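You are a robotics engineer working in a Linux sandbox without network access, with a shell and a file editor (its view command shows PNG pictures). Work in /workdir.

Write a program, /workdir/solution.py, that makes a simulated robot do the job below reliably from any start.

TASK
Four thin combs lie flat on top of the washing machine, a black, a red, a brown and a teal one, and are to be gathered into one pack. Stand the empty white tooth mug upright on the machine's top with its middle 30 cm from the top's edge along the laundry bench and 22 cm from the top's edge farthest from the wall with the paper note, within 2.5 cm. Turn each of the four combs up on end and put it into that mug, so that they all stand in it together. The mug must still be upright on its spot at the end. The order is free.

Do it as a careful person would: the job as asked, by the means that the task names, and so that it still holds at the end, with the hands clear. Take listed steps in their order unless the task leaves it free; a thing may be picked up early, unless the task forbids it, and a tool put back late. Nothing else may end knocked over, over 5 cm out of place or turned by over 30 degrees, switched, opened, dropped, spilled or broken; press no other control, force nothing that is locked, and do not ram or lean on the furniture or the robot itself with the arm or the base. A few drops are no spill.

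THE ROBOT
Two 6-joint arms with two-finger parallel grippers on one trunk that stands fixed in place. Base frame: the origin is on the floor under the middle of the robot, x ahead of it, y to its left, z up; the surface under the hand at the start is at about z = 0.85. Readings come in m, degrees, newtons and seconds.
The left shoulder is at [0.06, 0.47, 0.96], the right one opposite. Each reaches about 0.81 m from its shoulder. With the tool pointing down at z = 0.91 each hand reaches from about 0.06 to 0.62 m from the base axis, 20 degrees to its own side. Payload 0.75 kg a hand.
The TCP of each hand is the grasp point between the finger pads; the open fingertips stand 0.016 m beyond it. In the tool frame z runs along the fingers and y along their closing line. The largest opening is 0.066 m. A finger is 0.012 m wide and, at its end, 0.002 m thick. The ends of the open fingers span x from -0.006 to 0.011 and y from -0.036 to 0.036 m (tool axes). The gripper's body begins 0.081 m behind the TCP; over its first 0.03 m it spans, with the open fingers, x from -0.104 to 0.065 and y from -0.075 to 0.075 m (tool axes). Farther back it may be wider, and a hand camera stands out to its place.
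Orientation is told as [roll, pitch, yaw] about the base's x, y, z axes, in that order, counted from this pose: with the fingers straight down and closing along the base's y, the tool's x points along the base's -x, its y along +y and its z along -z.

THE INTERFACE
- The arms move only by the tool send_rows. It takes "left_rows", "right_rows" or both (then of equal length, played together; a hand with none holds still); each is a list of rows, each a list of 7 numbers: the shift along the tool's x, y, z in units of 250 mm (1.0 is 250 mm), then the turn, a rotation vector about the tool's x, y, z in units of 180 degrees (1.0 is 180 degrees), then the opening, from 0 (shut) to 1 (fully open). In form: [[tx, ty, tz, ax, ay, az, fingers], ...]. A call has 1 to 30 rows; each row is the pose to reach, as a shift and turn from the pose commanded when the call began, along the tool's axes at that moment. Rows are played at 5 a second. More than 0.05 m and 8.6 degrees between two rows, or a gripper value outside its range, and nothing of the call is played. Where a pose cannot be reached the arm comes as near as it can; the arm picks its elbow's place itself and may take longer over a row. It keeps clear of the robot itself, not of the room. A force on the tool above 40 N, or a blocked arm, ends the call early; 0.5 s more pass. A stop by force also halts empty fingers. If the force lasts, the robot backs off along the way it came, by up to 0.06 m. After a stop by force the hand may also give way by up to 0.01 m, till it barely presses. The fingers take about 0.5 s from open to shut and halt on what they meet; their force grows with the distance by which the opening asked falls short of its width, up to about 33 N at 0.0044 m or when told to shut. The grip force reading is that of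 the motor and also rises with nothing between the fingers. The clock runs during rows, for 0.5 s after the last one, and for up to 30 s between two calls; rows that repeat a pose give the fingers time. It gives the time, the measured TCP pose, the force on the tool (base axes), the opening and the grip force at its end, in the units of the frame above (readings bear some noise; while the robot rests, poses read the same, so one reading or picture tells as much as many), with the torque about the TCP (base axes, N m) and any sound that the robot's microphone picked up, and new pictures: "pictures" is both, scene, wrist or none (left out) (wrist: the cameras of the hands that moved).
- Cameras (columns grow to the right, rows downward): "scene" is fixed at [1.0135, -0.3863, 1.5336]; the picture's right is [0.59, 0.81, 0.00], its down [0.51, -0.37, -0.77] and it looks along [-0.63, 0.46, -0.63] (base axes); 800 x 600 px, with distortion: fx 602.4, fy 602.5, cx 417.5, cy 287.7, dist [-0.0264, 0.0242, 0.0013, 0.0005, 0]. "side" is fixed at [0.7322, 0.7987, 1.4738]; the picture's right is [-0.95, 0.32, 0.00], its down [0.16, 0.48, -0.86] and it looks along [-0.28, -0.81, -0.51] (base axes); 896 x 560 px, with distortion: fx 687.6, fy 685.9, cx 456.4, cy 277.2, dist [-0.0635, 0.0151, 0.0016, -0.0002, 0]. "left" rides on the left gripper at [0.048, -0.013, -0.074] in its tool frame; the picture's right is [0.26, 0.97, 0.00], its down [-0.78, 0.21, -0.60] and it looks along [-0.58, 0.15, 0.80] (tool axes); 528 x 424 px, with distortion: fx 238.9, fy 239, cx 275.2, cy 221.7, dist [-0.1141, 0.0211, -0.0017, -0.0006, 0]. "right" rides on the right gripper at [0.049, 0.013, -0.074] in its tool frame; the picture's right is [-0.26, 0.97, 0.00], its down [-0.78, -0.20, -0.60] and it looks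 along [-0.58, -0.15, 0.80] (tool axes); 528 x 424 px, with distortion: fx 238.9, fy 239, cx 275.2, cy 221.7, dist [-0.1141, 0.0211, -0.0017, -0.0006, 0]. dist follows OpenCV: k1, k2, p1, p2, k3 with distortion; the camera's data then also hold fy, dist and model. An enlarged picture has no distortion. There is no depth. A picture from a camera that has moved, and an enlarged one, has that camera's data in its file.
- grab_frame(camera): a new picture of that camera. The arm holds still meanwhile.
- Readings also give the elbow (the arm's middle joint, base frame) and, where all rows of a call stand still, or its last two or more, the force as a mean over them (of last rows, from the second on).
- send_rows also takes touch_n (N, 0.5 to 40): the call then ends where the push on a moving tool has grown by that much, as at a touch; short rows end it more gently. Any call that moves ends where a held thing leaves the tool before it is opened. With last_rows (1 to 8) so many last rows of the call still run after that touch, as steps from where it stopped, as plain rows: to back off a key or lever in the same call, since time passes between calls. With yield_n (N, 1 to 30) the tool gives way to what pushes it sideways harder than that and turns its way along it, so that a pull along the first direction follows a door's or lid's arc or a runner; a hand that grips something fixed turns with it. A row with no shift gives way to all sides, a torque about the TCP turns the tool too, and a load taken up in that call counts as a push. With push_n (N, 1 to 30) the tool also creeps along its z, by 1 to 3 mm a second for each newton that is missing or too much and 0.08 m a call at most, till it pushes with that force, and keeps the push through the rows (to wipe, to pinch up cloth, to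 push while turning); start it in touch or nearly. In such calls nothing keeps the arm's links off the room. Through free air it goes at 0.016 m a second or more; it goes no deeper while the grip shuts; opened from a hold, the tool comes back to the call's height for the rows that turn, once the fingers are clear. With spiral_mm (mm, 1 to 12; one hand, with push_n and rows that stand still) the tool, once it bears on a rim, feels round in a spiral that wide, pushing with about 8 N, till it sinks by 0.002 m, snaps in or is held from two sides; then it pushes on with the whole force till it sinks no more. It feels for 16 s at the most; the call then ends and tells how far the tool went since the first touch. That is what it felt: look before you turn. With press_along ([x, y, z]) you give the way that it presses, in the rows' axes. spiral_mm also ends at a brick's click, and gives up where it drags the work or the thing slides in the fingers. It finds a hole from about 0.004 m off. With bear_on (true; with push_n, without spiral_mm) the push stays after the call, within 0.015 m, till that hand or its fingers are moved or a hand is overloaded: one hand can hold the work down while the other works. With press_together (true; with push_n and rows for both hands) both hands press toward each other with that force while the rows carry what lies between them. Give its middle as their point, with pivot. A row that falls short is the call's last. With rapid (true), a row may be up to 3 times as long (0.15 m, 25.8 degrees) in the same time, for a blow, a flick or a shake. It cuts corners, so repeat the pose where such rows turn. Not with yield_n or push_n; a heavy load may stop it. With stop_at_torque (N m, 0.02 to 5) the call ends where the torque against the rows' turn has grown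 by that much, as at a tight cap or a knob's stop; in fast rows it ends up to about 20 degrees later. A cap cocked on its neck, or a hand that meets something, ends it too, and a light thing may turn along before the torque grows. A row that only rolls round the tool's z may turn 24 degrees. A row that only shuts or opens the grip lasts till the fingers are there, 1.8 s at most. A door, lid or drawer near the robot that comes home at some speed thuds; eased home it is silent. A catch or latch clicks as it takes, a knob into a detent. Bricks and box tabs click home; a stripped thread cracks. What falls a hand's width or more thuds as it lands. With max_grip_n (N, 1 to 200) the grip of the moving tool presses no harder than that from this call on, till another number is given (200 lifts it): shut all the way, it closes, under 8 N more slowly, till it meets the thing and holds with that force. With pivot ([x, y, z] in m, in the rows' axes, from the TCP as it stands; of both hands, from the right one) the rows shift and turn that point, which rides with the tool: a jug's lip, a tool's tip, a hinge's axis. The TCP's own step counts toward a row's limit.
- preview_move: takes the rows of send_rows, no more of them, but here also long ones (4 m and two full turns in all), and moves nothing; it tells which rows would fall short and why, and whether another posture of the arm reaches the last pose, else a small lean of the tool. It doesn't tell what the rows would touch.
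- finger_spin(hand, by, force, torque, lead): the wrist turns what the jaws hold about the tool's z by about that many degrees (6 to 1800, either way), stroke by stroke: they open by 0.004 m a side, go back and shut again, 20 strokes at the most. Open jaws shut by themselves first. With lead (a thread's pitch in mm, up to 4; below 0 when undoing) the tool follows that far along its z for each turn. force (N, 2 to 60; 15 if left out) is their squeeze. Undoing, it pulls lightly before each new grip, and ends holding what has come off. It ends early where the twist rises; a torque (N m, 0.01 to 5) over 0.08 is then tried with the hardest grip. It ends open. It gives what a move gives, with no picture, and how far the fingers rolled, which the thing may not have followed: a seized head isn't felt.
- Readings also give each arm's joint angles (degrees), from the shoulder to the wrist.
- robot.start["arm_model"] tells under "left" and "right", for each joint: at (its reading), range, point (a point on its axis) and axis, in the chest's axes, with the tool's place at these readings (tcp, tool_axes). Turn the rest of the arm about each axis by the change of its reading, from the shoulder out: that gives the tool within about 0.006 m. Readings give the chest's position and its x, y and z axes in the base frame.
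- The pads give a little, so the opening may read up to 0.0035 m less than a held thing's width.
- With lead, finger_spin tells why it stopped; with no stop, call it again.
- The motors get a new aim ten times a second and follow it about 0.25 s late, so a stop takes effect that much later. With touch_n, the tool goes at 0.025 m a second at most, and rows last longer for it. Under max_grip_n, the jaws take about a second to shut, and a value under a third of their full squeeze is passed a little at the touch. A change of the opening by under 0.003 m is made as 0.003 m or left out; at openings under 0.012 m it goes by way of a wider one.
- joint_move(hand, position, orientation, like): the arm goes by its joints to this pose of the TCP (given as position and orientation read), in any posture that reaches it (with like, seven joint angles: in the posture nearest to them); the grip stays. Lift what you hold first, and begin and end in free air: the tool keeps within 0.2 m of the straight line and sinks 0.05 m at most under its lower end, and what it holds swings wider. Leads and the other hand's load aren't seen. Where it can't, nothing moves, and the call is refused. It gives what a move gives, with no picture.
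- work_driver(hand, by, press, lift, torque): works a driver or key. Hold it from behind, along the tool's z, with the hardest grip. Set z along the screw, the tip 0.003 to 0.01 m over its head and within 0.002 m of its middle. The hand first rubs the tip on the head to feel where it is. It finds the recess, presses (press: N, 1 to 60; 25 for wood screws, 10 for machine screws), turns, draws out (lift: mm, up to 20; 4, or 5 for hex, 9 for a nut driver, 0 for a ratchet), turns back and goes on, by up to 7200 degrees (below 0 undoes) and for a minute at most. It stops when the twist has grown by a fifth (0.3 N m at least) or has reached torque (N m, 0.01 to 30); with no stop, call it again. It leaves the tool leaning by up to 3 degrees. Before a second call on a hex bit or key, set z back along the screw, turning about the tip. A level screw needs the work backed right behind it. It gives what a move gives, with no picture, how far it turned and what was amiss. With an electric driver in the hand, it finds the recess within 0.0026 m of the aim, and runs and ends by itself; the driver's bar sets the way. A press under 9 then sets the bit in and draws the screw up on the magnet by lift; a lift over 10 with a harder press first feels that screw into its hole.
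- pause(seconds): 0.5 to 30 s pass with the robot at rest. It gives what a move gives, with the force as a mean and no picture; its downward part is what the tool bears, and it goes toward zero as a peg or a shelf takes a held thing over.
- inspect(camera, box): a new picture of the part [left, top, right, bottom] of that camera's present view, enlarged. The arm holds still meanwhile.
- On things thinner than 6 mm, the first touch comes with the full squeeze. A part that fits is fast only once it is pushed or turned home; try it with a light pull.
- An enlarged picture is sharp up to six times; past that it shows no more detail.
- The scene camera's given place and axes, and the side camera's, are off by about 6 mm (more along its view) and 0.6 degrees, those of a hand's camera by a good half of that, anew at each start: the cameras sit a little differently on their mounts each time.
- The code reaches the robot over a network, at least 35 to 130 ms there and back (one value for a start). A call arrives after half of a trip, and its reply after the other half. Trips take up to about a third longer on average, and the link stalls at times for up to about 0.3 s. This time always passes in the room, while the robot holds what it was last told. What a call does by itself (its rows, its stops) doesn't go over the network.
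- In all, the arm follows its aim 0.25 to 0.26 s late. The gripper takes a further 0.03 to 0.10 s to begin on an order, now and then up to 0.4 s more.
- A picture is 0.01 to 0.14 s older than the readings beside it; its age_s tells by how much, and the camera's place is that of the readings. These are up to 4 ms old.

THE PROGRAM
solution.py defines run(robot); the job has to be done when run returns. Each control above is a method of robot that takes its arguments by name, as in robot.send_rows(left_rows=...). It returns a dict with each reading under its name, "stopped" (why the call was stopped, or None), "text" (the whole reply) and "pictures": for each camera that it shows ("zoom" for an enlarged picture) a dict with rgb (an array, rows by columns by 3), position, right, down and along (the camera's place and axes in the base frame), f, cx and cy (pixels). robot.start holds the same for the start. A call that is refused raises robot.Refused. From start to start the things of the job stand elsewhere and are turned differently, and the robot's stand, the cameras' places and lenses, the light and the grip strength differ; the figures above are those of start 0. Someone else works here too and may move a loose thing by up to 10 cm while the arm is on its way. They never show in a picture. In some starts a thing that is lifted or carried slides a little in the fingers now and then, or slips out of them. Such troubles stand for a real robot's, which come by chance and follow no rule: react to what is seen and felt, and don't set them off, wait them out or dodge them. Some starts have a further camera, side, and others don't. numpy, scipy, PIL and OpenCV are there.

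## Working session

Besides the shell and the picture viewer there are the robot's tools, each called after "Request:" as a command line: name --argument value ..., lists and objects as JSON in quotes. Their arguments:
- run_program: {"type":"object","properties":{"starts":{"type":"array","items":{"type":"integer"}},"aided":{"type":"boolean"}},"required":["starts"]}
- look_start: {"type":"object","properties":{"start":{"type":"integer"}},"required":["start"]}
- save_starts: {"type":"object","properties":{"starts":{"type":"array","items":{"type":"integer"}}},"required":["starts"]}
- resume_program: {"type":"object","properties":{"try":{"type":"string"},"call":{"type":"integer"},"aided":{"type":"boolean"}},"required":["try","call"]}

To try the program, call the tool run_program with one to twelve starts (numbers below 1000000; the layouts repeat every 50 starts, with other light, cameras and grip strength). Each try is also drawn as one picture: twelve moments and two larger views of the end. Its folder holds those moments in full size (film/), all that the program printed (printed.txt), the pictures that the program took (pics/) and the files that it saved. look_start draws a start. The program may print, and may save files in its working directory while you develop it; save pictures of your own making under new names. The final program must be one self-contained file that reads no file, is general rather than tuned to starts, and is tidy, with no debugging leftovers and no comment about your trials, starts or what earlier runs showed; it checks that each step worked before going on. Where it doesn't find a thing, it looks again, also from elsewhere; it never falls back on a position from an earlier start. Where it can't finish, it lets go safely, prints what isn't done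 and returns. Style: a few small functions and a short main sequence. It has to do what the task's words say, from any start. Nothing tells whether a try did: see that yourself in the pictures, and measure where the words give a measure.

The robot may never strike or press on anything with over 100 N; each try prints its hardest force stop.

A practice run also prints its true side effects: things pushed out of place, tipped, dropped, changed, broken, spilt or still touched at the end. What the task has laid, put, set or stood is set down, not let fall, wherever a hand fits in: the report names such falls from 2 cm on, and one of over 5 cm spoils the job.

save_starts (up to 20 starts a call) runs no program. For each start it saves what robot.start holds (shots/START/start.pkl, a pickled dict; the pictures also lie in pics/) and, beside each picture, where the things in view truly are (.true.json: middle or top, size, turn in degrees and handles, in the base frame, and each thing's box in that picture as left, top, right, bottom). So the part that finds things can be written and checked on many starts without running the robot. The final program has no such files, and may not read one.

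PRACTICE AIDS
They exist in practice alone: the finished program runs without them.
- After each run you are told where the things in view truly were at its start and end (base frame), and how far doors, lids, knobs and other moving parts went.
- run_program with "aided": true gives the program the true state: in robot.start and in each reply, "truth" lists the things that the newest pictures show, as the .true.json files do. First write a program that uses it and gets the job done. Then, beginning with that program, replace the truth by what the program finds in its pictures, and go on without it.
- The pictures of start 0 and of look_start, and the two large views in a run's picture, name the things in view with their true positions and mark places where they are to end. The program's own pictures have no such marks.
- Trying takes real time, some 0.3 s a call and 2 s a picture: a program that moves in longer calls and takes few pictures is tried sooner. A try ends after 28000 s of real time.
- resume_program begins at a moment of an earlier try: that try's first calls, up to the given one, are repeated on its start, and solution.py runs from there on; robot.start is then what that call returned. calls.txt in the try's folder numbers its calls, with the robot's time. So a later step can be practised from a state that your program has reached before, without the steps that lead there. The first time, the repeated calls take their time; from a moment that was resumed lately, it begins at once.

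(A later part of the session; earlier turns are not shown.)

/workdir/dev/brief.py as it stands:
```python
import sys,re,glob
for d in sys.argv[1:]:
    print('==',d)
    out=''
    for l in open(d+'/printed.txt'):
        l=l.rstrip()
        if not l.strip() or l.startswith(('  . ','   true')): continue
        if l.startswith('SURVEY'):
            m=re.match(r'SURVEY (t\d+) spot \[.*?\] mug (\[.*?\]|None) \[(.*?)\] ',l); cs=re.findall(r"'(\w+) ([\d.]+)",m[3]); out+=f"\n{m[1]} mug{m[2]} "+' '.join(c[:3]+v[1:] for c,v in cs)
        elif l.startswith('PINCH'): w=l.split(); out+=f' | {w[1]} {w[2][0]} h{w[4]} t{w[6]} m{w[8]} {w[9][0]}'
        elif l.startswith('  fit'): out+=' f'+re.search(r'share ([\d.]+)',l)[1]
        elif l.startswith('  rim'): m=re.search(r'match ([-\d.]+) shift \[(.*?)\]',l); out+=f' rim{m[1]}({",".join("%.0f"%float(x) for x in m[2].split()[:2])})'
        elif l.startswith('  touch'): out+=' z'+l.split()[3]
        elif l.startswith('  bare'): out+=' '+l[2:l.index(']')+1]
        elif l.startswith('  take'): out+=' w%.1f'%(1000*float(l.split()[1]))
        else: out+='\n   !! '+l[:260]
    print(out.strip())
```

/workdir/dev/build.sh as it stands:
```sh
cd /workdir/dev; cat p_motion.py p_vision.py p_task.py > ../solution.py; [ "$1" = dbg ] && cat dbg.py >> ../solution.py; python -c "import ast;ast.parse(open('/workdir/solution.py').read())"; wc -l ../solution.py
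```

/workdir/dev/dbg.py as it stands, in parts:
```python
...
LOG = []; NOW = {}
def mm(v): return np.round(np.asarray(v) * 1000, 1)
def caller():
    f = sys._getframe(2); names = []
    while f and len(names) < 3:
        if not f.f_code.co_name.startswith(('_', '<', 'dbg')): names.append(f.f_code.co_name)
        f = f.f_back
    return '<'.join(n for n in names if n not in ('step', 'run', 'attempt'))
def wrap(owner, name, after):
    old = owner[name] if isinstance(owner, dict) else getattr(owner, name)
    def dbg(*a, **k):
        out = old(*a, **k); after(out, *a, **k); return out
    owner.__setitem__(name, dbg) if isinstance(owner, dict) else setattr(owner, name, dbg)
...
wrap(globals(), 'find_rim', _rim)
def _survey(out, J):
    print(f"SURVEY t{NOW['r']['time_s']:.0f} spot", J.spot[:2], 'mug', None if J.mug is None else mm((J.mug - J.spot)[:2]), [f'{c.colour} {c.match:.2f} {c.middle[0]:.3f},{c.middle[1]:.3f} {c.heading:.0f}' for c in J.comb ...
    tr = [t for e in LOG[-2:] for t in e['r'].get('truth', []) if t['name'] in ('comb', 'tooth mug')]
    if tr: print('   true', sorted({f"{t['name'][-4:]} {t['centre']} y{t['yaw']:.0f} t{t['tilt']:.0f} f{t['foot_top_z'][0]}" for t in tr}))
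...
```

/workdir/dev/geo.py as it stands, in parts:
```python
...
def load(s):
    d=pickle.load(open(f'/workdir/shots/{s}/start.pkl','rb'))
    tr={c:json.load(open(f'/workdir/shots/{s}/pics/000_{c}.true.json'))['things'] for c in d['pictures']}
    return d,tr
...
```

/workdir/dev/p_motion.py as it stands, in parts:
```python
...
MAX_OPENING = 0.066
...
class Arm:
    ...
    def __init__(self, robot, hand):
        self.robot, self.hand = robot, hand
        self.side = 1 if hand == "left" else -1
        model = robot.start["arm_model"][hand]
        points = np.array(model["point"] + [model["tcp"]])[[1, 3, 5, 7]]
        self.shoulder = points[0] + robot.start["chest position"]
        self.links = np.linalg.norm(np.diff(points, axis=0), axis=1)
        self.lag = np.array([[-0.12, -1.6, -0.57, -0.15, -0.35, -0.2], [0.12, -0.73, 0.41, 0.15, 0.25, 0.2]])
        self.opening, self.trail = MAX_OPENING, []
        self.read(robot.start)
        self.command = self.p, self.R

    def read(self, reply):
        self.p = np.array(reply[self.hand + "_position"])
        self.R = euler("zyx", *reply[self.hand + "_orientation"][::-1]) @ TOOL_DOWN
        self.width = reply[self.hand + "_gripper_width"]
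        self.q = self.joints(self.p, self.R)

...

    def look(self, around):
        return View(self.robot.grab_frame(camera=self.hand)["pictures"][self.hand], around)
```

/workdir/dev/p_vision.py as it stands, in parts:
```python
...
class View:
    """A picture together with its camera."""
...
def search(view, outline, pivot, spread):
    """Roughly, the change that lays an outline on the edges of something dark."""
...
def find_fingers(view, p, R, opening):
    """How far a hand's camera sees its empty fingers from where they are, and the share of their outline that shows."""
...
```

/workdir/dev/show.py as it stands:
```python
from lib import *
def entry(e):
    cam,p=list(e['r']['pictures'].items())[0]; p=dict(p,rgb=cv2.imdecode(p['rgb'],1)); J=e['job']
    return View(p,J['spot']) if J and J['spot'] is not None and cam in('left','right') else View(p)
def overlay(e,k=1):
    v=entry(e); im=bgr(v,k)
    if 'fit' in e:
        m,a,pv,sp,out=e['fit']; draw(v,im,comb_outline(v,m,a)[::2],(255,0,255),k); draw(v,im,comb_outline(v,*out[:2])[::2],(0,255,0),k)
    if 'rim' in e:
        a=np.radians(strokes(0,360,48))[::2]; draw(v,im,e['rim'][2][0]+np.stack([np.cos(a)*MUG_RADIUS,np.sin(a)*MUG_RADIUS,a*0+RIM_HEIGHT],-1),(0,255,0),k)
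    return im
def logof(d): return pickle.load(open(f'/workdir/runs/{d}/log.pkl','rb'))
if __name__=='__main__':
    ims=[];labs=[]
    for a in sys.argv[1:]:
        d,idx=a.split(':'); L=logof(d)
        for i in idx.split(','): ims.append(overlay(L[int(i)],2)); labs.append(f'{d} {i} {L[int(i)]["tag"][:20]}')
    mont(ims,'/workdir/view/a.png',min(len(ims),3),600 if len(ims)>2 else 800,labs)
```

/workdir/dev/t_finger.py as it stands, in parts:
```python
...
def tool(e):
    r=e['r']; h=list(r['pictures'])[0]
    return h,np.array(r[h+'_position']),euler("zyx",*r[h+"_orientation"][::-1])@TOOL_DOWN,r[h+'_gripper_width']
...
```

```bash
cd /workdir/dev; cat > t_finger5.py <<'E'
import pickle,numpy as np,collections
np.set_printoptions(precision=1,suppress=True,linewidth=200)
R=pickle.load(open('/tmp/fing4.pkl','rb')); dev=collections.defaultdict(list); best=[]; rows=[]
for d,out in R:
    for h in('left','right'):
        o=[x for x in out if x[1]==h]
        if not o: continue
        good=[x for x in o if x[5]>0.7] or o; med=np.median([x[4] for x in good],0)
        for x in o: dev[x[2],round(x[3]*1000)].append(np.r_[1000*(x[4]-med),x[5]]); rows.append(np.r_[1000*np.linalg.norm(x[4]-med),x[5]])
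        b=max(o,key=lambda x:x[5]); print(d,h,len(o),'med',1000*med,'best %.2f'%b[5],b[2],1000*(b[4]-med),'first %.2f'%o[0][5],o[0][2],1000*(o[0][4]-med))
for k,v in dev.items():
    v=np.array(v); print(k,len(v),'median',np.median(v[:,:3],0),'p90',np.percentile(abs(v[:,:3]),90,axis=0),'share',np.percentile(v[:,3],[0,10,50])*100)
rows=np.array(rows)
for lo,hi in((0,.4),(.4,.5),(.5,.6),(.6,.7),(.7,.8),(.8,1.01)):
    e=rows[(rows[:,1]>=lo)&(rows[:,1]<hi),0]
    if len(e): print(lo,len(e),np.percentile(e,[50,90,100]))
print('time',np.mean([x[6] for d,o in R for x in o]))
E
python t_finger5.py
```

```text
017_start33 left 17 med [-0.1  1.7  3.1] best 1.00 look_into_mug [ 0.5 -0.3  0.7] first 0.98 move_mug [ 0.4  0.5 -0.1]
017_start33 right 2 med [-0.8 -5.5  1.3] best 0.97 pinch [-0.1 -0.  -0.2] first 0.84 pinch [0.1 0.  0.2]
017_start34 left 4 med [ 5.5  0.9 -0.6] best 0.98 pinch [-0.1  0.1  0.2] first 0.98 pinch [-0.1  0.1  0.2]
017_start34 right 15 med [ 1.2 -0.5 -4.1] best 1.00 pinch [-0.6  0.2  0. ] first 0.91 move_mug [ 1.3 -0.5 -0.1]
017_start35 left 15 med [ 0.6 -0.7  2.6] best 1.00 stand_comb [-0.2 -0.9  0. ] first 0.67 move_mug [-0.3 -1.3 -0. ]
017_start35 right 4 med [-2.6 -1.4  6.7] best 1.00 pinch [ 0.  -0.2  0.1] first 0.91 pinch [ 0.1 -0.   0.2]
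017_start36 left 52 med [-3.6  2.9 -3.1] best 1.00 look_into_mug [ 0.3 -0.6  0.1] first 0.92 move_mug [ 0.1 -0.4  0.1]
017_start36 right 3 med [ 2.   0.9 -2.5] best 0.99 pinch [-0.5  0.4 -0.1] first 0.98 pinch [0.2 0.  0.4]
017_start37 left 15 med [-0.1  0.6 -1.4] best 1.00 stand_comb [-0.1  0.7 -0.3] first 0.97 move_mug [-0.   0.8 -0. ]
017_start37 right 2 med [-1.1 -1.   2.4] best 1.00 pinch [-0.2  0.2 -0.2] first 0.98 pinch [ 0.2 -0.2  0.2]
017_start38 left 2 med [-1.5  1.3 -3. ] best 0.99 pinch [ 0.1 -0.1  0.1] first 0.92 pinch [-0.1  0.1 -0.1]
017_start38 right 15 med [-3.4  2.9 -1.3] best 1.00 pinch [-0.1 -0.1 -0.3] first 0.94 move_mug [ 1.9 -0.1  0.6]
017_start39 left 15 med [ 0.2  1.1 -3. ] best 1.00 look_into_mug [-0.  -0.1  0.6] first 0.96 move_mug [ 0.   0.4 -0.3]
017_start39 right 4 med [-1.1  2.8  3.6] best 1.00 pinch [-0.   0.3  0.1] first 0.83 pinch [ 0.5 -0.1  0. ]
019_start40 left 4 med [ 1.5  5.  -5. ] best 0.98 pinch [ 0.   0.  -0.6] first 0.78 pinch [-0.1 -0.1  0.1]
019_start40 right 19 med [ 1.  -0.5 -0.2] best 1.00 move_mug [ 1.1 -1.  -0.4] first 1.00 move_mug [ 1.1 -1.  -0.4]
019_start41 left 4 med [-0.3  1.1  1.1] best 1.00 pinch [-0.2  0.1 -0.1] first 0.88 pinch [ 0.  -0.4 -0. ]
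019_start41 right 15 med [ 6.5 -5.6 -5.9] best 1.00 pinch [-0.3  0.3 -0.3] first 0.93 move_mug [ 0.6 -0.9  0. ]
019_start42 left 15 med [ 0.2 -1.1 -5.2] best 1.00 pinch [-0.7 -0.2  0.6] first 0.95 move_mug [ 0.1  0.7 -0.4]
019_start42 right 4 med [-0.5  0.8  2.7] best 0.98 pinch [0.  0.1 0. ] first 0.79 pinch [-0.2 -0.3  0. ]
019_start43 left 4 med [-0.5  5.9  2.1] best 0.98 pinch [ 0.3 -0.  -0.5] first 0.87 pinch [0.1 0.3 0.5]
019_start43 right 17 med [ 6.2  1.7 -2.9] best 1.00 move_mug [ 0.6 -0.4 -0.6] first 0.91 move_mug [ 0.9 -0.5 -0.7]
019_start44 left 15 med [-0.4 -2.8  2.6] best 1.00 stand_comb [ 0.8 -0.3 -0.3] first 0.92 move_mug [ 1.7  1.2 -0.3]
019_start44 right 4 med [ 3.3  0.9 -3.8] best 0.92 pinch [-0.1  0.   0.2] first 0.83 pinch [ 0.4 -0.4 -0.1]
019_start45 left 17 med [1.6 0.  0.5] best 1.00 pinch [-0.6  0.4  0.1] first 0.95 move_mug [ 0.6 -0.1  0.4]
019_start45 right 4 med [-7.   3.2  3.6] best 1.00 pinch [ 0.   0.1 -0.2] first 0.98 pinch [-0.   0.3 -0.2]
019_start46 left 4 med [-2.7 -1.5  2.3] best 1.00 pinch [-0.2 -0.  -0. ] first 0.98 pinch [0.1 0.3 0.1]
019_start46 right 15 med [-1.7 -0.6  3.6] best 1.00 pinch [-0.7 -0.   0. ] first 0.95 move_mug [1.3 0.7 0.3]
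019_start47 left 19 med [ 4.4 -2.5 -5.5] best 1.00 pinch [ 0.3 -0.1  0. ] first 0.88 move_mug [-0.7  0.2 -0.2]
019_start47 right 2 med [-1.2 -0.9 -1.6] best 0.89 pinch [ 0.1  0.1 -0.4] first 0.74 pinch [-0.1 -0.1  0.4]
019_start48 left 10 med [-3.2 -3.   4. ] best 1.00 pinch [ 0.1  0.2 -0. ] first 0.92 hand_view [-0.4 -0.2  0.4]
019_start48 right 23 med [-0.1  1.6 -1.1] best 1.00 pinch [ 0.1 -0.2 -0.2] first 0.88 move_mug [ 0.6  0.2 -0.2]
019_start49 left 15 med [-3.6 -2.3  3.6] best 1.00 stand_comb [ 0.4 -0.1 -0.7] first 0.88 move_mug [0.5 0.4 0.2]
019_start49 right 4 med [ 2.5 -1.1 -1.4] best 0.98 pinch [-0.  -0.1  0.1] first 0.88 pinch [ 0.1  0.1 -0.3]
021_start210 left 12 med [ 0.4 -0.3  4.3] best 1.00 move_mug [0.7 1.3 0.3] first 1.00 move_mug [0.7 1.3 0.3]
021_start210 right 30 med [-8.8 -7.9  4.8] best 1.00 pinch [ 0.1  0.2 -0.4] first 0.91 pinch [0.1 0.1 0.7]
('move_mug', 34) 44 median [ 0.5 -0.1  0. ] p90 [1.2 1.  0.8] share [47.9 69.8 87.5]
('look_into_mug', 66) 27 median [ 0.5 -0.5  0.2] p90 [1.6 0.9 0.7] share [85.4 94.4 99.2]
('pinch', 52) 269 median [-0.1  0.   0. ] p90 [0.7 0.7 0.6] share [64.5 79.7 97.5]
('stand_comb', 46) 69 median [ 0.2 -0.  -0.1] p90 [1.3 0.8 0.6] share [75.  81.2 97.9]
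('hand_view', 66) 12 median [-0.2 -0.  -0. ] p90 [0.7 0.4 0.5] share [80.6 84.1 94.2]
0.4 1 [0.9 0.9 0.9]
0.6 10 [3.1 5.4 6.9]
0.7 39 [0.7 1.3 5.1]
0.8 371 [0.6 1.2 2.2]
time 0.2960766290542349
```

```bash
cd /workdir/dev; cat > /tmp/t.py <<'E'
import sys; sys.path.insert(0,'/workdir/dev')
from t_finger import *
d='019_start41'; L=logof(d); M=pickle.load(open(f'/workdir/runs/{d}/moves.pkl','rb'))
for e in L:
    h=list(e['r']['pictures'])[0]
    if h in('left','right'):
        h,p,R,w=tool(e); t=e['r']['time_s']; m=[x for x in M if x['t']<=t and x['hand']==h][-1]
        print(h,e['tag'][:22],'dt %.2f'%(t-m['t']),'creep',1000*(p-m['p']),'cam',1000*(np.array(e['r']['pictures'][h]['position'])-p)@R,w)
E
python /tmp/t.py | head -30
```

```text
right look<move_mug dt 0.00 creep [0. 0. 0.] cam [ 49.232  12.074 -75.131] 0.034
right look<move_mug dt 0.00 creep [0. 0. 0.] cam [ 49.073  12.426 -74.883] 0.034
right look<look_into_mug dt 0.00 creep [0. 0. 0.] cam [ 49.627  12.03  -74.414] 0.0657
right look<pinch<stand_comb dt 0.00 creep [0. 0. 0.] cam [ 48.294  13.325 -75.205] 0.0517
right look<pinch<stand_comb dt 0.00 creep [0. 0. 0.] cam [ 48.415  13.456 -75.044] 0.0517
right look<turn_up<stand_com dt 0.00 creep [0. 0. 0.] cam [ 49.893  12.338 -74.794] 0.0329
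right look<stand_comb dt 0.00 creep [0. 0. 0.] cam [ 49.879  12.061 -74.648] 0.0329
right look<stand_comb dt 0.00 creep [0. 0. 0.] cam [ 49.394  12.099 -75.064] 0.0329
right look<stand_comb dt 0.00 creep [0. 0. 0.] cam [ 49.242  12.478 -74.607] 0.0457
right look<pinch<stand_comb dt 0.00 creep [0. 0. 0.] cam [ 48.428  13.044 -74.766] 0.0517
right look<pinch<stand_comb dt 0.00 creep [0. 0. 0.] cam [ 48.457  13.253 -75.143] 0.0517
right look<turn_up<stand_com dt 0.00 creep [0. 0. 0.] cam [ 49.7    12.229 -74.763] 0.0329
right look<stand_comb dt 0.00 creep [0. 0. 0.] cam [ 50.056  11.984 -74.677] 0.0329
right look<stand_comb dt 0.00 creep [0. 0. 0.] cam [ 49.61   12.433 -74.784] 0.0329
right look<stand_comb dt 0.00 creep [0. 0. 0.] cam [ 49.71   12.307 -75.084] 0.0457
left look<pinch<relay dt 0.00 creep [0. 0. 0.] cam [ 49.096 -13.029 -74.283] 0.052
left look<pinch<relay dt 0.00 creep [0. 0. 0.] cam [ 48.988 -12.194 -74.314] 0.052
right look<pinch<stand_comb dt 0.00 creep [0. 0. 0.] cam [ 47.812  13.437 -74.385] 0.0517
right look<pinch<stand_comb dt 0.00 creep [0. 0. 0.] cam [ 47.142  13.352 -74.8  ] 0.0517
right look<turn_up<stand_com dt 0.00 creep [0. 0. 0.] cam [ 49.718  12.158 -74.756] 0.0329
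right look<stand_comb dt 0.00 creep [0. 0. 0.] cam [ 49.663  12.341 -75.098] 0.0329
right look<stand_comb dt 0.00 creep [0. 0. 0.] cam [ 49.41   12.001 -74.576] 0.0329
right look<stand_comb dt 0.00 creep [0. 0. 0.] cam [ 49.218  12.157 -75.023] 0.0459
left look<pinch<relay dt 0.00 creep [0. 0. 0.] cam [ 49.25  -12.785 -74.215] 0.0519
left look<pinch<relay dt 0.00 creep [0. 0. 0.] cam [ 48.914 -12.59  -74.393] 0.0519
right look<pinch<stand_comb dt 0.00 creep [0. 0. 0.] cam [ 47.728  13.078 -74.549] 0.0519
right look<pinch<stand_comb dt 0.00 creep [0. 0. 0.] cam [ 47.29   13.233 -74.614] 0.0519
right look<turn_up<stand_com dt 0.00 creep [0. 0. 0.] cam [ 49.494  12.09  -74.634] 0.0329
right look<turn_up<stand_com dt 0.00 creep [0. 0. 0.] cam [ 49.381  13.003 -74.7  ] 0.0329
right look<turn_up<stand_com dt 0.00 creep [0. 0. 0.] cam [ 50.023  12.035 -74.816] 0.0329
```

```bash
cd /workdir/dev; python - <<'E'
s=open('p_motion.py').read()
s=s.replace('''        self.opening, self.trail = MAX_OPENING, []
        self.read(robot.start)''','''        self.opening, self.trail = MAX_OPENING, []
        self.mount, self.mount_trust = np.zeros(3), 0.7
        self.read(robot.start)''')
s=s.replace('''    def look(self, around):
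        return View(self.robot.grab_frame(camera=self.hand)["pictures"][self.hand], around)
''','''    def look(self, around):
        """The hand camera's view, with the camera's place corrected by where it has seen the empty fingers."""
        view = View(self.robot.grab_frame(camera=self.hand)["pictures"][self.hand], around)
        if not self.trail and self.mount_trust < 0.95:
            shift, share = find_fingers(view, self.p, self.R, self.width)
            if share > self.mount_trust:
                self.mount, self.mount_trust = -shift @ self.R, share
        view.place += self.R @ self.mount
        return view
''')
open('p_motion.py','w').write(s)
s=open('dbg.py').read()
s=s.replace('''def _survey(out, J):''','''wrap(globals(), 'find_fingers', lambda out, view, p, R, w: print('  fingers', caller(), 'share %.2f' % out[1], mm(out[0] @ R)))
def _look(view, arm, around):
    pic = LOG[-1]['r']['pictures'][arm.hand]; pic['position'] = view.place.copy()
wrap(Arm, 'look', _look)
def _survey(out, J):''')
open('dbg.py','w').write(s)
s=open('brief.py').read()
s=s.replace('''        elif l.startswith('  bare')''','''        elif l.startswith('  fingers'): m=re.search(r'share ([\\d.]+) \\[(.*?)\\]',l); out+=f' cal{m[1]}({",".join("%.0f"%float(x) for x in m[2].split())})'
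        elif l.startswith('  bare')''')
open('brief.py','w').write(s)
E
sh build.sh dbg
```

```text
955 ../solution.py
```

Request:
run_program --starts '[210,41,45,43]'

```text
start 210: the program ran to its end; ended at 423 s after 278 calls; force stops 0; side effects: none; picture: runs/023_start210/film.png
truly, at the start (base frame, m): tooth mug middle [0.406, 0.053, 0.899], turned 94.0 degrees; washing machine top top [0.6, 0.16, 0.85], turned -90.0 degrees; comb middle [0.445, -0.134, 0.852], turned 180.0 degrees; comb middle [0.43, -0.062, 0.852], turned 6.0 degrees; comb middle [0.518, 0.149, 0.852], turned 6.0 degrees; comb middle [0.39, 0.319, 0.852], turned 171.0 degrees
truly, at the end (base frame, m): tooth mug middle [0.484, 0.046, 0.899], turned 99.0 degrees; washing machine top top [0.6, 0.16, 0.85], turned -90.0 degrees; comb middle [0.498, 0.037, 0.934], turned 151.0 degrees; comb middle [0.494, 0.04, 0.934], turned -29.0 degrees; comb middle [0.493, 0.048, 0.935], turned 168.0 degrees; comb middle [0.502, 0.036, 0.934], turned -29.0 degrees; wristwatch middle [0.506, -0.187, 0.855], turned 170.0 degrees; cleaning cloth middle [0.337, 0.558, 0.851], its own corners [[0.221, 0.667, 0.851], [0.227, 0.449, 0.851], [0.447, 0.454, 0.851], [0.441, 0.672, 0.851]], 100% lying open
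truly, parts that move: washing machine soap drawer slides from 0 (shut) to 200 (open) mm: 0 at the start, 0 to 0 on the way, 0 at the end

start 41: the program ran to its end; ended at 378 s after 251 calls; force stops 0; side effects: none; picture: runs/023_start41/film.png
truly, at the start (base frame, m): tooth mug middle [0.378, -0.007, 0.899], turned 100.0 degrees; washing machine top top [0.65, 0.06, 0.85], turned -90.0 degrees; comb middle [0.45, -0.191, 0.852], turned 0.0 degrees; comb middle [0.378, -0.107, 0.852], turned -2.0 degrees; comb middle [0.524, 0.085, 0.852], turned -22.0 degrees; comb middle [0.469, 0.192, 0.852], turned 171.0 degrees; wristwatch middle [0.483, -0.258, 0.855], turned 170.0 degrees
truly, at the end (base frame, m): tooth mug middle [0.532, -0.056, 0.899], turned 118.0 degrees; washing machine top top [0.65, 0.06, 0.85], turned -90.0 degrees; comb middle [0.552, -0.049, 0.934], turned -160.0 degrees; comb middle [0.547, -0.048, 0.934], turned -160.0 degrees; comb middle [0.539, -0.055, 0.934], turned 16.0 degrees; comb middle [0.543, -0.051, 0.934], turned -160.0 degrees; wristwatch middle [0.483, -0.258, 0.855], turned 170.0 degrees; cleaning cloth middle [0.387, 0.458, 0.851], its own corners [[0.271, 0.567, 0.851], [0.277, 0.349, 0.851], [0.497, 0.354, 0.851], [0.491, 0.572, 0.851]], 100% lying open

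start 45: the program ran to its end; ended at 620 s after 409 calls; force stops 0; side effects: none; picture: runs/023_start45/film.png
truly, at the start (base frame, m): tooth mug middle [0.353, 0.041, 0.899], turned 17.0 degrees; washing machine top top [0.65, 0.16, 0.85], turned -90.0 degrees; comb middle [0.557, -0.102, 0.852], turned -9.0 degrees; comb middle [0.506, -0.038, 0.852], turned 3.0 degrees; comb middle [0.458, 0.198, 0.852], turned 5.0 degrees; comb middle [0.541, 0.307, 0.852], turned 145.0 degrees; wristwatch middle [0.52, -0.187, 0.855], turned 170.0 degrees; washing machine soap drawer middle [0.427, -0.108, 0.742], slid to 0.0 (shut 0.0, open 0.2)
truly, at the end (base frame, m): tooth mug middle [0.526, 0.043, 0.899], turned 14.0 degrees; washing machine top top [0.65, 0.16, 0.85], turned -90.0 degrees; comb middle [0.536, 0.037, 0.933], turned -26.0 degrees; comb middle [0.529, 0.03, 0.939], turned -48.0 degrees; comb middle [0.544, 0.033, 0.933], turned 154.0 degrees; comb middle [0.54, 0.035, 0.933], turned -26.0 degrees; wristwatch middle [0.52, -0.187, 0.855], turned 170.0 degrees
truly, parts that move: washing machine soap drawer slides from 0 (shut) to 200 (open) mm: 0 at the start, 0 to 0 on the way, 0 at the end

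start 43: the program ran to its end; ended at 365 s after 238 calls; force stops 0; side effects: none; picture: runs/023_start43/film.png
truly, at the start (base frame, m): tooth mug middle [0.396, 0.002, 0.899], turned 29.0 degrees; washing machine top top [0.65, 0.11, 0.85], turned -90.0 degrees; comb middle [0.394, -0.177, 0.852], turned -1.0 degrees; comb middle [0.381, -0.097, 0.852], turned -177.0 degrees; comb middle [0.427, 0.143, 0.852], turned 3.0 degrees; comb middle [0.477, 0.235, 0.852], turned 158.0 degrees; wristwatch middle [0.443, -0.237, 0.855], turned 170.0 degrees; washing machine soap drawer middle [0.427, -0.158, 0.742], slid to 0.0 (shut 0.0, open 0.2)
truly, at the end (base frame, m): tooth mug middle [0.534, 0.002, 0.899], turned 26.0 degrees; washing machine top top [0.65, 0.11, 0.85], turned -90.0 degrees; comb middle [0.549, 0.01, 0.934], turned -152.0 degrees; comb middle [0.553, 0.012, 0.934], turned 28.0 degrees; comb middle [0.544, 0.009, 0.934], turned 28.0 degrees; comb middle [0.541, 0.006, 0.934], turned -152.0 degrees; wristwatch middle [0.443, -0.237, 0.855], turned 170.0 degrees; cleaning cloth middle [0.387, 0.508, 0.851], its own corners [[0.271, 0.617, 0.851], [0.277, 0.399, 0.851], [0.497, 0.404, 0.851], [0.491, 0.622, 0.851]], 100% lying open
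truly, parts that move: washing machine soap drawer slides from 0 (shut) to 200 (open) mm: 0 at the start, 0 to 0 on the way, 0 at the end
```

```bash
cd /workdir/dev; python brief.py ../runs/023_start*
```

```text
== ../runs/023_start210
t6 mug[-74.   5.] bro.98 bla.84 tea.99 red.94 cal1.00(1,1,4) rim0.95(3,-8) rim0.73(-2,-3) w5.5 z-1.1
t38 mug[ 1. -1.] red.69 bla.84 tea.99 bro.97 rim0.96(4,-4) | black l h351 t15 m21 d f0.99 f0.98 bare [10. 20.] z+4.1 w33.0 f0.90 rim0.72(1,-4) rim0.81(-4,-5)
t108 mug[ 1. -1.] red.68 tea.99 bro.98 | teal r h0 t25 m20 r cal0.90(-9,-8,5) f1.00 cal0.98(-9,-8,5) f0.72
   !! Looking again, as the teal comb is not where it was seen.
t127 mug[ 1. -1.] red.68 tea.99 bro.97 | teal r h0 t25 m20 r f1.00 f1.00 z+3.3 w32.8 z+9.5
t168 mug[ 1. -1.] red.68 tea.98 bro.98 | teal l h270 t35 m28 d f1.00 f1.00 z+3.1 w32.8 f0.88 rim0.48(-1,1) rim0.82(-1,-6)
t220 mug[ 2. -2.] red.68 bro.98 | brown r h6 t25 m20 r f0.98 f0.95 z+2.3 w32.8 z+8.3
t263 mug[ 2. -3.] red.68 bro.98 | brown l h273 t35 m28 d f1.00 f1.00 z+3.6 w32.8 f0.87 rim0.51(-0,2) rim0.77(-4,-6)
t316 mug[ 2. -2.] red.69 | red l h6 t55 m2 r f1.00 f1.00 z+2.0 w32.8 z-7.5
t370 mug[ 2. -2.] red.97 | red l h273 t35 m28 d f1.00 f1.00 z+3.5 w32.8 f0.88 rim0.49(0,3) rim0.73(-4,-6)
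t422 mug[3. 0.] 
   !! The four combs stand in the mug on its spot.
== ../runs/023_start41
t6 mug[-154.   47.] tea.99 bro.75 bla.97 red.97 cal0.91(7,-7,-6) rim0.98(-8,-14) cal0.89(7,-6,-6) rim0.63(4,0) w3.4 z-0.9
t39 mug[ 2. -6.] tea.99 bro.75 bla.97 red.97 cal0.92(8,-6,-5) rim0.98(-6,-8) | teal r h0 t30 m29 d cal1.00(6,-5,-6) f1.00 f1.00 z+3.8 w33.0 f0.94 rim0.50(0,2) rim0.65(7,-4)
t107 mug[ 2. -5.] bro.76 bla.97 red.97 | brown r h357 t30 m29 d f0.89 f0.82 z-5.0 w32.9 f0.67 f0.80 rim0.44(5,-2) rim0.72(6,-4)
t166 mug[ 3. -4.] bla.97 red.97 | black l h351 t25 m20 r cal0.86(-0,1,1) f1.00 cal0.95(-0,1,1) f0.98 z+4.7 w32.9 z-2.7
t210 mug[ 3. -4.] red.97 bla.97 | black r h90 t30 m29 d f1.00 f0.67
   !! Looking again, as the black comb is not where it was seen.
t227 mug[ 3. -4.] red.97 bla.98 | black r h90 t30 m29 d f1.00 f0.99 z+3.2 w32.9 f0.91 rim0.47(2,-1) rim0.75(6,-4)
t281 mug[ 3. -4.] red.97 | red l h339 t25 m20 r cal0.98(-0,1,1) f1.00 f1.00 z+4.5 w32.9 z-1.9
t325 mug[ 2. -4.] red.97 | red r h90 t30 m29 d f1.00 f1.00 z+2.9 w32.9 f0.83 rim0.47(2,-2) rim0.72(4,-4)
t378 mug[ 1. -2.] 
   !! The four combs stand in the mug on its spot.
== ../runs/023_start43
t6 mug[-135.    4.] red.94 tea.92 bla.97 bro.91 cal0.90(7,1,-3) rim0.91(1,20) cal0.69(6,1,-0) rim0.56(-6,-3) w5.7 z+0.4
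t40 mug[2. 2.] bro.92 tea.92 bla.97 red.96 cal0.95(7,2,-2) rim0.70(-6,19) | brown r h3 t30 m30 d cal0.91(6,2,-2) f1.00 cal0.83(5,3,-2) f1.00 z+1.1 w32.7 f0.87 rim0.75(2,2) cal0.98(7,2,-3) rim0.81(-2,0)
t109 mug[2. 2.] tea.92 bla.93 red.95 | teal r h0 t30 m30 d f1.00 f0.99 z+2.3 w32.7 f0.94 rim0.76(4,2) rim0.82(-2,0)
t163 mug[4. 4.] bla.91 red.95 | red l h3 t25 m20 r cal0.84(-1,6,3) f1.00 cal0.94(-1,6,3) f1.00 z+2.8 w32.7 z+2.9
t209 mug[3. 5.] bla.90 red.98 | red r h90 t30 m30 d f1.00 f1.00 z+2.1 w32.7 f0.91 rim0.70(2,0) rim0.68(-3,-1)
t265 mug[4. 4.] bla.91 | black l h339 t20 m18 r cal0.96(-1,6,2) f1.00 f1.00 z+2.9 w32.7 z+2.9
t310 mug[3. 4.] bla.99 | black r h90 t30 m30 d f1.00 f1.00 z+2.8 w32.7 f0.93 rim0.73(2,0) rim0.68(-4,0)
t365 mug[4. 3.] 
   !! The four combs stand in the mug on its spot.
== ../runs/023_start45
t6 mug[-178.   -8.] bla.84 tea.99 bro.97 red.94 cal0.96(2,-0,1) rim0.94(-8,-0) rim0.85(6,2) w5.3 z+1.3
t42 mug[-6. -5.] tea.99 bla.84 red.94 bro.97 rim0.95(-6,-6) | red l h6 t30 m29 d f1.00 f1.00 z+2.9 w32.9 f0.92 rim0.56(-0,-0) rim0.84(4,10)
t110 mug[-6. -3.] bla.84 bro.97 tea.99 | black l h327 t25 m28 d f0.99 f1.00 z+1.8 w32.9 f0.91 rim0.60(1,-2) rim0.79(4,10)
t165 mug[-5. -4.] bro.97 tea.99 | brown r h3 t50 m13 r cal0.98(-7,3,4) f1.00 f1.00 z+3.0 w32.9
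   !! Looking again, as the right arm did not get there: it fell short. z-0.3
t217 mug[-4. -5.] bro.97 tea.99 | teal r h351 t55 m11 r f1.00 f1.00 z+2.5 w32.9 z-8.1
t270 mug[-4. -5.] bro.97 tea.98 | teal l h270 t30 m29 d f1.00 f1.00 z+2.3 w32.9 f0.93 rim0.57(-2,0) rim0.80(5,8)
t324 mug[-4. -5.] bro.97 | brown r h3 t55 m1 r f1.00 f1.00 z+2.9 w32.9
   !! Looking again, as the right arm did not get there: it fell short. z-0.1
t376 mug[-3. -4.] bro.96 | brown r h3 t55 m-9 r f1.00 f1.00 z+2.9 w32.9
   !! Looking again, as the right arm did not get there: it fell short. z-0.2
t430 mug[-4. -5.] bro.96 | brown r h3 t55 m-10 r f1.00 f1.00 z+3.3 w32.9
   !! Looking again, as the right arm did not get there: it fell short. z-0.2
t483 mug[-4. -5.] bro.96 | brown r h3 t45 m-10 r f1.00 f0.98 z+2.6 w32.9 z-7.3
t533 mug[-4. -5.] bro.98 | brown l h267 t30 m29 d f1.00 f1.00 z+1.9 w32.9 f0.93 rim0.45(-2,2) rim0.70(3,8)
   !! Looking again, as the brown comb is not seen in the mug. rim0.73(-6,-4)
t620 mug[-4. -6.] 
   !! The four combs stand in the mug on its spot.
```

```bash
cd /workdir; grep -n "share 0.72\|share 0.67" runs/023_start210/printed.txt runs/023_start41/printed.txt | cut -c1-220; grep -n -B12 -A3 "fell short" runs/023_start45/printed.txt | cut -c1-200 | head -70
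```

```text
runs/023_start210/printed.txt:55:  fit pinch<relay share 0.72 shift [-6.5 10.  -1.3] rot [-0.5  5.2 -0.4] pic 16
runs/023_start41/printed.txt:64:  fit turn_up<stand_comb share 0.67 shift [-0.6  0.7  0.4] rot [ 0.3 -1.8  0.1] pic 17
runs/023_start41/printed.txt:103:  fit pinch<stand_comb share 0.67 shift [-10.2 -14.4  -3.2] rot [-2.2  9.2 -2.5] pic 29
73-  . swing<pinch<relay r t172 [ 0.374 -0.045  1.071] e [-0.2 -1.5  0.6] [-0.   0.1  0.1] F [-6.1, -17.7, -4.1] w 0.0522 sl 50
74-  . pinch<relay r t175 [ 0.375 -0.043  0.926] e [0.4 0.4 1.7] [ 0.1 -0.3  0.1] F [2.4, 4.0, 6.4] w 0.0522 sl 46
75-  fingers look<pinch<relay share 0.98 [-7.2  2.7  4. ]
76-  fit pinch<relay share 1.00 shift [3.7 5.7 5.3] rot [-0.6 -1.8  1.3] pic 23
77-  . pinch<relay r t177 [ 0.411 -0.036  0.893] e [-1.8  0.6  0.7] [ 0.1  0.2 -0.1] F [-7.7, -15.6, 3.7] w 0.0522 sl 41
78-  fit pinch<relay share 1.00 shift [ 0.8 -0.2  2.8] rot [-0.2 -0.   0.2] pic 24
79-  . pinch<relay r t179 [ 0.443 -0.035  0.89 ] e [-1.4  0.1  0.8] [0.2 0.1 0.1] F [-9.8, -15.8, 1.9] w 0.0522 sl 39
80-  . touch_down<pinch<relay r t180 [ 0.445 -0.034  0.884] e [1.  0.9 2.8] [ 0.6 -0.3 -0. ] F [-5.1, -9.0, 3.7] w 0.0522 sl 39
81-  touch pinch<relay at +3.0 side [2.7 3.3] z [16.8, 12.9, 10.9, 10.5, 7.0, 4.8, 4.1, 3.2, 3.2, 3.0] Fz [6.8, 8.3, 5.8]
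82-  take 0.0329 27.0
83-  . pinch<relay r t190 [ 0.447 -0.033  0.907] e [-0.4 -0.1  1.8] [ 0.1 -0.2 -0.2] F [-1.2, -1.3, -9.0] w 0.0329 sl 40
84-  . relay r t191 [ 0.323 -0.046  0.905] e [-0.6 -0.2 -1.1] [-0.3 -0.   0. ] F [4.7, 16.8, -6.8] w 0.0329 sl 47
85:Looking again, as the right arm did not get there: it fell short.
86-  . park<park r t197 [ 0.327 -0.045  0.9  ] e [ 3.8  0.9 -4.6] [-0.7 -0.6  0.5] F [-3.3, -16.0, 2.6] w 0.0329 sl 48
87-  . park<park r t200 [ 0.45  -0.031  0.904] e [ 2.2  1.5 -3.2] [-0.4 -0.1  0.1] F [-9.7, -16.2, 2.5] w 0.0329 sl 41
88-  . touch_down<park<park r t201 [ 0.449 -0.03   0.883] e [ 2.4  1.2 -1.7] [-0.4  0.1  0. ] F [1.7, 3.7, 5.0] w 0.0329 sl 39
--
139-PINCH brown right heading 3 tilt 55 merit 1 relay
140-  . swing<pinch<relay r t333 [ 0.373 -0.038  1.069] e [ 0.7 -0.7 -0.5] [-0.1 -0.1 -0.2] F [-6.0, -18.2, -4.6] w 0.0518 sl 52
141-  . pinch<relay r t336 [ 0.372 -0.035  0.92 ] e [0.1 2.2 2.6] [ 0.2 -0.3  0.4] F [1.4, 3.8, 5.6] w 0.0518 sl 47
142-  fit pinch<relay share 1.00 shift [2.7 6.7 5.6] rot [-0.4 -1.8  0.9] pic 39
143-  . pinch<relay r t338 [ 0.416 -0.029  0.89 ] e [3.2 0.4 1. ] [ 0.1 -0.2 -0.4] F [-8.1, -15.5, 3.7] w 0.0518 sl 43
144-  fit pinch<relay share 1.00 shift [ 0.9 -0.4  3. ] rot [-0.4  0.1  0.2] pic 40
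145-  . pinch<relay r t339 [ 0.447 -0.028  0.889] e [ 1.1 -0.2  0.2] [-0.1 -0.2 -0.2] F [-9.0, -16.0, 2.8] w 0.0518 sl 41
146-  . touch_down<pinch<relay r t340 [ 0.447 -0.027  0.883] e [0.9 1.2 2.1] [ 0.2 -0.4  0.1] F [2.3, 4.6, 5.5] w 0.0518 sl 41
147-  touch pinch<relay at +2.9 side [0.4 2.8] z [16.1, 12.3, 10.1, 7.6, 5.6, 3.1, 2.9, 2.9, 2.9] Fz [7.6, 9.8, 7.5]
148-  take 0.0329 26.9
149-  . pinch<relay r t349 [ 0.447 -0.025  0.903] e [ 1.2  0.  -2. ] [-0.7 -0.1  0.1] F [-1.0, -2.1, -8.8] w 0.0329 sl 42
150-  . relay r t351 [ 0.329 -0.042  0.906] e [ 3.5 -1.6  0.4] [-0.2 -0.4 -0.2] F [5.8, 16.8, -6.7] w 0.0329 sl 50
151:Looking again, as the right arm did not get there: it fell short.
152-  . park<park r t356 [ 0.33  -0.043  0.906] e [ 0.4 -1.1  0.4] [-0.2  0.1  0.3] F [-3.2, -16.1, 2.3] w 0.0329 sl 50
153-  . park<park r t358 [ 0.448 -0.025  0.903] e [ 1.  -0.4 -0.4] [ 0.1  0.3 -0.1] F [-10.0, -16.6, 2.1] w 0.0329 sl 42
154-  . touch_down<park<park r t360 [ 0.447 -0.021  0.886] e [0.3 4.3 2. ] [ 0.2  0.2 -0.1] F [2.0, 4.6, 5.4] w 0.0329 sl 41
--
160-PINCH brown right heading 3 tilt 55 merit -9 relay
161-  . swing<pinch<relay r t384 [ 0.372 -0.031  1.071] e [-1.7  0.1  1.3] [0.3 0.  0.4] F [-5.0, -17.6, -4.9] w 0.0522 sl 50
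162-  . pinch<relay r t387 [ 0.376 -0.031  0.919] e [2.2 0.8 1.5] [ 0.4 -0.2  0.3] F [0.1, 3.9, 5.5] w 0.0522 sl 47
163-  fit pinch<relay share 1.00 shift [2.6 7.4 5.8] rot [-0.2 -1.9  0.4] pic 43
164-  . pinch<relay r t389 [ 0.416 -0.022  0.889] e [ 2.2  0.1 -0.2] [-0.1  0.2  0. ] F [-8.2, -15.8, 3.4] w 0.0522 sl 44
165-  fit pinch<relay share 1.00 shift [0.5 0.2 3. ] rot [-0.4  0.1  0.1] pic 44
166-  . pinch<relay r t391 [ 0.448 -0.02   0.889] e [ 0.6  0.2 -0.2] [-0.1 -0.1 -0.3] F [-8.2, -17.4, 3.4] w 0.0522 sl 42
167-  . touch_down<pinch<relay r t392 [ 0.449 -0.018  0.883] e [2.  1.7 1.4] [ 0.6 -0.2 -0.2] F [0.8, 5.2, 4.8] w 0.0522 sl 42
168-  touch pinch<relay at +2.9 side [2.3 0.7] z [15.4, 13.5, 10.5, 7.0, 5.4, 3.1, 3.1, 3.0, 2.9] Fz [7.1, 9.9, 7.3]
169-  take 0.0329 27.1
170-  . pinch<relay r t401 [ 0.452 -0.021  0.905] e [ 1.9 -0.6 -0.1] [-0.1 -0.1 -0.6] F [-1.0, -2.4, -8.5] w 0.0329 sl 43
171-  . relay r t403 [ 0.331 -0.032  0.906] e [3.3 1.8 0.4] [ 0.1 -0.3 -0.1] F [5.9, 16.8, -7.5] w 0.0329 sl 51
172:Looking again, as the right arm did not get there: it fell short.
173-  . park<park r t408 [ 0.33  -0.032  0.905] e [-1.1 -0.3 -0.3] [ 0.1 -0.4  0.3] F [-2.5, -15.7, 2.2] w 0.0329 sl 51
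174-  . park<park r t411 [ 0.451 -0.02   0.906] e [-0.6  1.   0.6] [ 0.4 -0.2  0.1] F [-9.5, -18.1, 1.6] w 0.0329 sl 44
175-  . touch_down<park<park r t412 [ 0.449 -0.016  0.885] e [-0.5  2.9  0.7] [-0.2 -0.2  0.3] F [1.3, 3.6, 4.3] w 0.0329 sl 42
--
181-PINCH brown right heading 3 tilt 55 merit -10 relay
182-  . swing<pinch<relay r t438 [ 0.373 -0.03   1.071] e [ 0.1 -3.1  0.7] [ 0.2 -0.2 -0.1] F [-6.0, -18.2, -4.3] w 0.0518 sl 49
183-  . pinch<relay r t441 [ 0.374 -0.028  0.917] e [ 0.7 -0.9 -0.5] [-0.1 -0.7  0.2] F [0.4, 3.1, 5.2] w 0.0518 sl 48
184-  fit pinch<relay share 1.00 shift [2.3 8.1 5.7] rot [-0.3 -1.9  0.7] pic 47
185-  . pinch<relay r t442 [ 0.415 -0.019  0.891] e [ 1.2 -0.7  2.4] [ 0.1 -0.2 -0.3] F [-8.0, -16.2, 2.4] w 0.0518 sl 44
186-  fit pinch<relay share 1.00 shift [ 0.7 -0.4  3.3] rot [-0.4  0.1  0.1] pic 48
187-  . pinch<relay r t444 [ 0.446 -0.016  0.889] e [-0.6 -0.  -0.2] [ 0.3 -0.1  0. ] F [-9.4, -17.6, 3.4] w 0.0518 sl 42
188-  . touch_down<pinch<relay r t445 [ 0.448 -0.016  0.884] e [1.3 0.4 2.4] [ 0.3 -0.3 -0.1] F [-8.4, -14.8, 2.8] w 0.0518 sl 42
189-  touch pinch<relay at +3.3 side [3.2 1.6] z [16.4, 13.6, 11.7, 8.4, 5.4, 3.8, 3.3, 3.3, 3.3] Fz [7.2, 7.5, 5.2]
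190-  take 0.0329 26.9
191-  . pinch<relay r t454 [ 0.451 -0.015  0.906] e [0.4 0.  0.1] [ 0.2 -0.3 -0.1] F [-0.6, -3.0, -9.9] w 0.0329 sl 43
192-  . relay r t456 [ 0.329 -0.031  0.903] e [ 1.5 -1.3 -2.3] [-0.1 -0.5 -0.2] F [4.9, 17.0, -6.7] w 0.0329 sl 51
193:Looking again, as the right arm did not get there: it fell short.
194-  . park<park r t462 [ 0.329 -0.031  0.901] e [ 0.5 -0.1 -2.2] [-0.4  0.2  0.2] F [-2.7, -16.1, 1.5] w 0.0329 sl 51
195-  . park<park r t464 [ 0.451 -0.013  0.906] e [0.2 1.8 0.2] [-0.1  0.4 -0.2] F [-9.6, -17.8, 1.8] w 0.0329 sl 43
196-  . touch_down<park<park r t466 [ 0.45  -0.011  0.887] e [0.1 3.2 2.3] [-0.2 -0.1  0.2] F [2.2, 3.6, 4.5] w 0.0329 sl 42
```

```bash
cd /workdir/dev; python show.py 023_start210:16 023_start41:29; cat > /tmp/t.py <<'E'
import pickle,numpy as np
np.set_printoptions(precision=1,suppress=True,linewidth=200)
M=pickle.load(open('/workdir/runs/023_start45/moves.pkl','rb'))
for e in M:
    if 189<e['t']<198 or 228<e['t']<262 and e['tag'].startswith('move<relay') or 500<e['t']<520 and e['tag'].startswith('move<relay'): print(e['tag'],'t%.0f'%e['t'],len(e['aims']),'\n q0',e['q0'],'\n aim',e['aims'][-1],'\n got',e['q'],e['p']*1000,e['ang'])
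E
python /tmp/t.py; grep -n "" ../runs/023_start45/calls.txt | awk -F'[ ]' '1' | grep -i -n "short\|fell" | head -5 | cut -c1-400
```

```text
move<pinch<relay t190 4 
 q0 [ 61.6  40.3  73.8 -68.1  46.1 103.1] 
 aim [ 61.4  45.4  71.2 -62.8  48.7  94.9] 
 got [ 61.6  43.9  72.  -62.7  48.7  95.5] [447.4 -32.8 907.5] [61.6, 34.8, 0.0, 83.4, -62.6, 48.6, 95.4]
move<relay t191 6 
 q0 [ 61.6  43.9  72.  -62.7  48.7  95.5] 
 aim [ 75.8  54.5  90.1 -66.4  55.6 112.7] 
 got [ 75.8  53.   89.7 -66.2  55.6 112.6] [322.7 -46.2 904.6] [75.8, 25.7, 0.0, 100.9, -66.1, 55.6, 112.4]
move<relay t194 17 
 q0 [ 75.8  53.   89.7 -66.2  55.6 112.6] 
 aim [  44.5   59.1  100.9   81.3   36.3 -111.6] 
 got [  58.8   65.2  110.  -174.6    7.7  175. ] [321.1 -43.1 905.8] [58.8, 13.6, 0.0, 121.2, -174.7, 7.6, 175.1]
move<park<park t197 11 
 q0 [  58.8   65.2  110.  -174.6    7.7  175. ] 
 aim [ 75.9  52.   88.9 -66.4  55.8 112.7] 
 got [ 75.5  52.1  89.5 -67.4  55.3 112.7] [326.5 -45.3 900. ] [75.5, 26.6, 0.0, 100.8, -67.3, 55.2, 112.6]
move<relay t244 8 
 q0 [ 56.4  40.7  70.5 -69.   53.7 103.7] 
 aim [ 56.7  55.8  57.9 -55.8  66.   78.2] 
 got [ 56.4  53.4  58.4 -56.   65.3  78.4] [ 492.2  -90.4 1071.2] [56.5, 25.4, 0.0, 69.5, -55.9, 65.4, 78.3]
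move<relay t248 19 
 q0 [ 56.4  53.4  58.4 -56.   65.3  78.4] 
 aim [ 43.5  65.9  76.7  56.8  49.8 -76. ] 
 got [ 43.5  66.2  77.3  56.3  49.2 -75.9] [ 357.2  -14.  1074.1] [43.5, 12.6, 0.0, 88.6, 56.3, 49.3, -76.0]
move<relay t251 8 
 q0 [ 43.5  66.2  77.3  56.3  49.2 -75.9] 
 aim [  43.5   52.2   92.3   85.    39.  -114.7] 
 got [  43.4   52.4   91.5   84.1   39.3 -114.2] [359.8 -13.9 905.8] [43.4, 26.3, 0.0, 102.7, 84.0, 39.2, -114.2]
move<relay t510 6 
 q0 [ 61.6  38.6  60.1 -51.4  54.2  84.7] 
 aim [ 74.8  51.8  80.8 -56.7  58.1 102.9] 
 got [ 74.5  49.1  79.3 -56.4  58.1 102.3] [330.7 -22.5 906.3] [74.5, 29.7, 0.0, 90.4, -56.4, 58.2, 102.2]
move<relay t514 17 
 q0 [ 74.5  49.1  79.3 -56.4  58.1 102.3] 
 aim [ 43.7  50.5  82.3  60.5  37.4 -89.6] 
 got [ 43.9  50.5  82.4  60.5  36.9 -89.3] [386.4 -10.6 903.3] [43.9, 28.2, 0.0, 93.6, 60.4, 36.9, -89.2]
```

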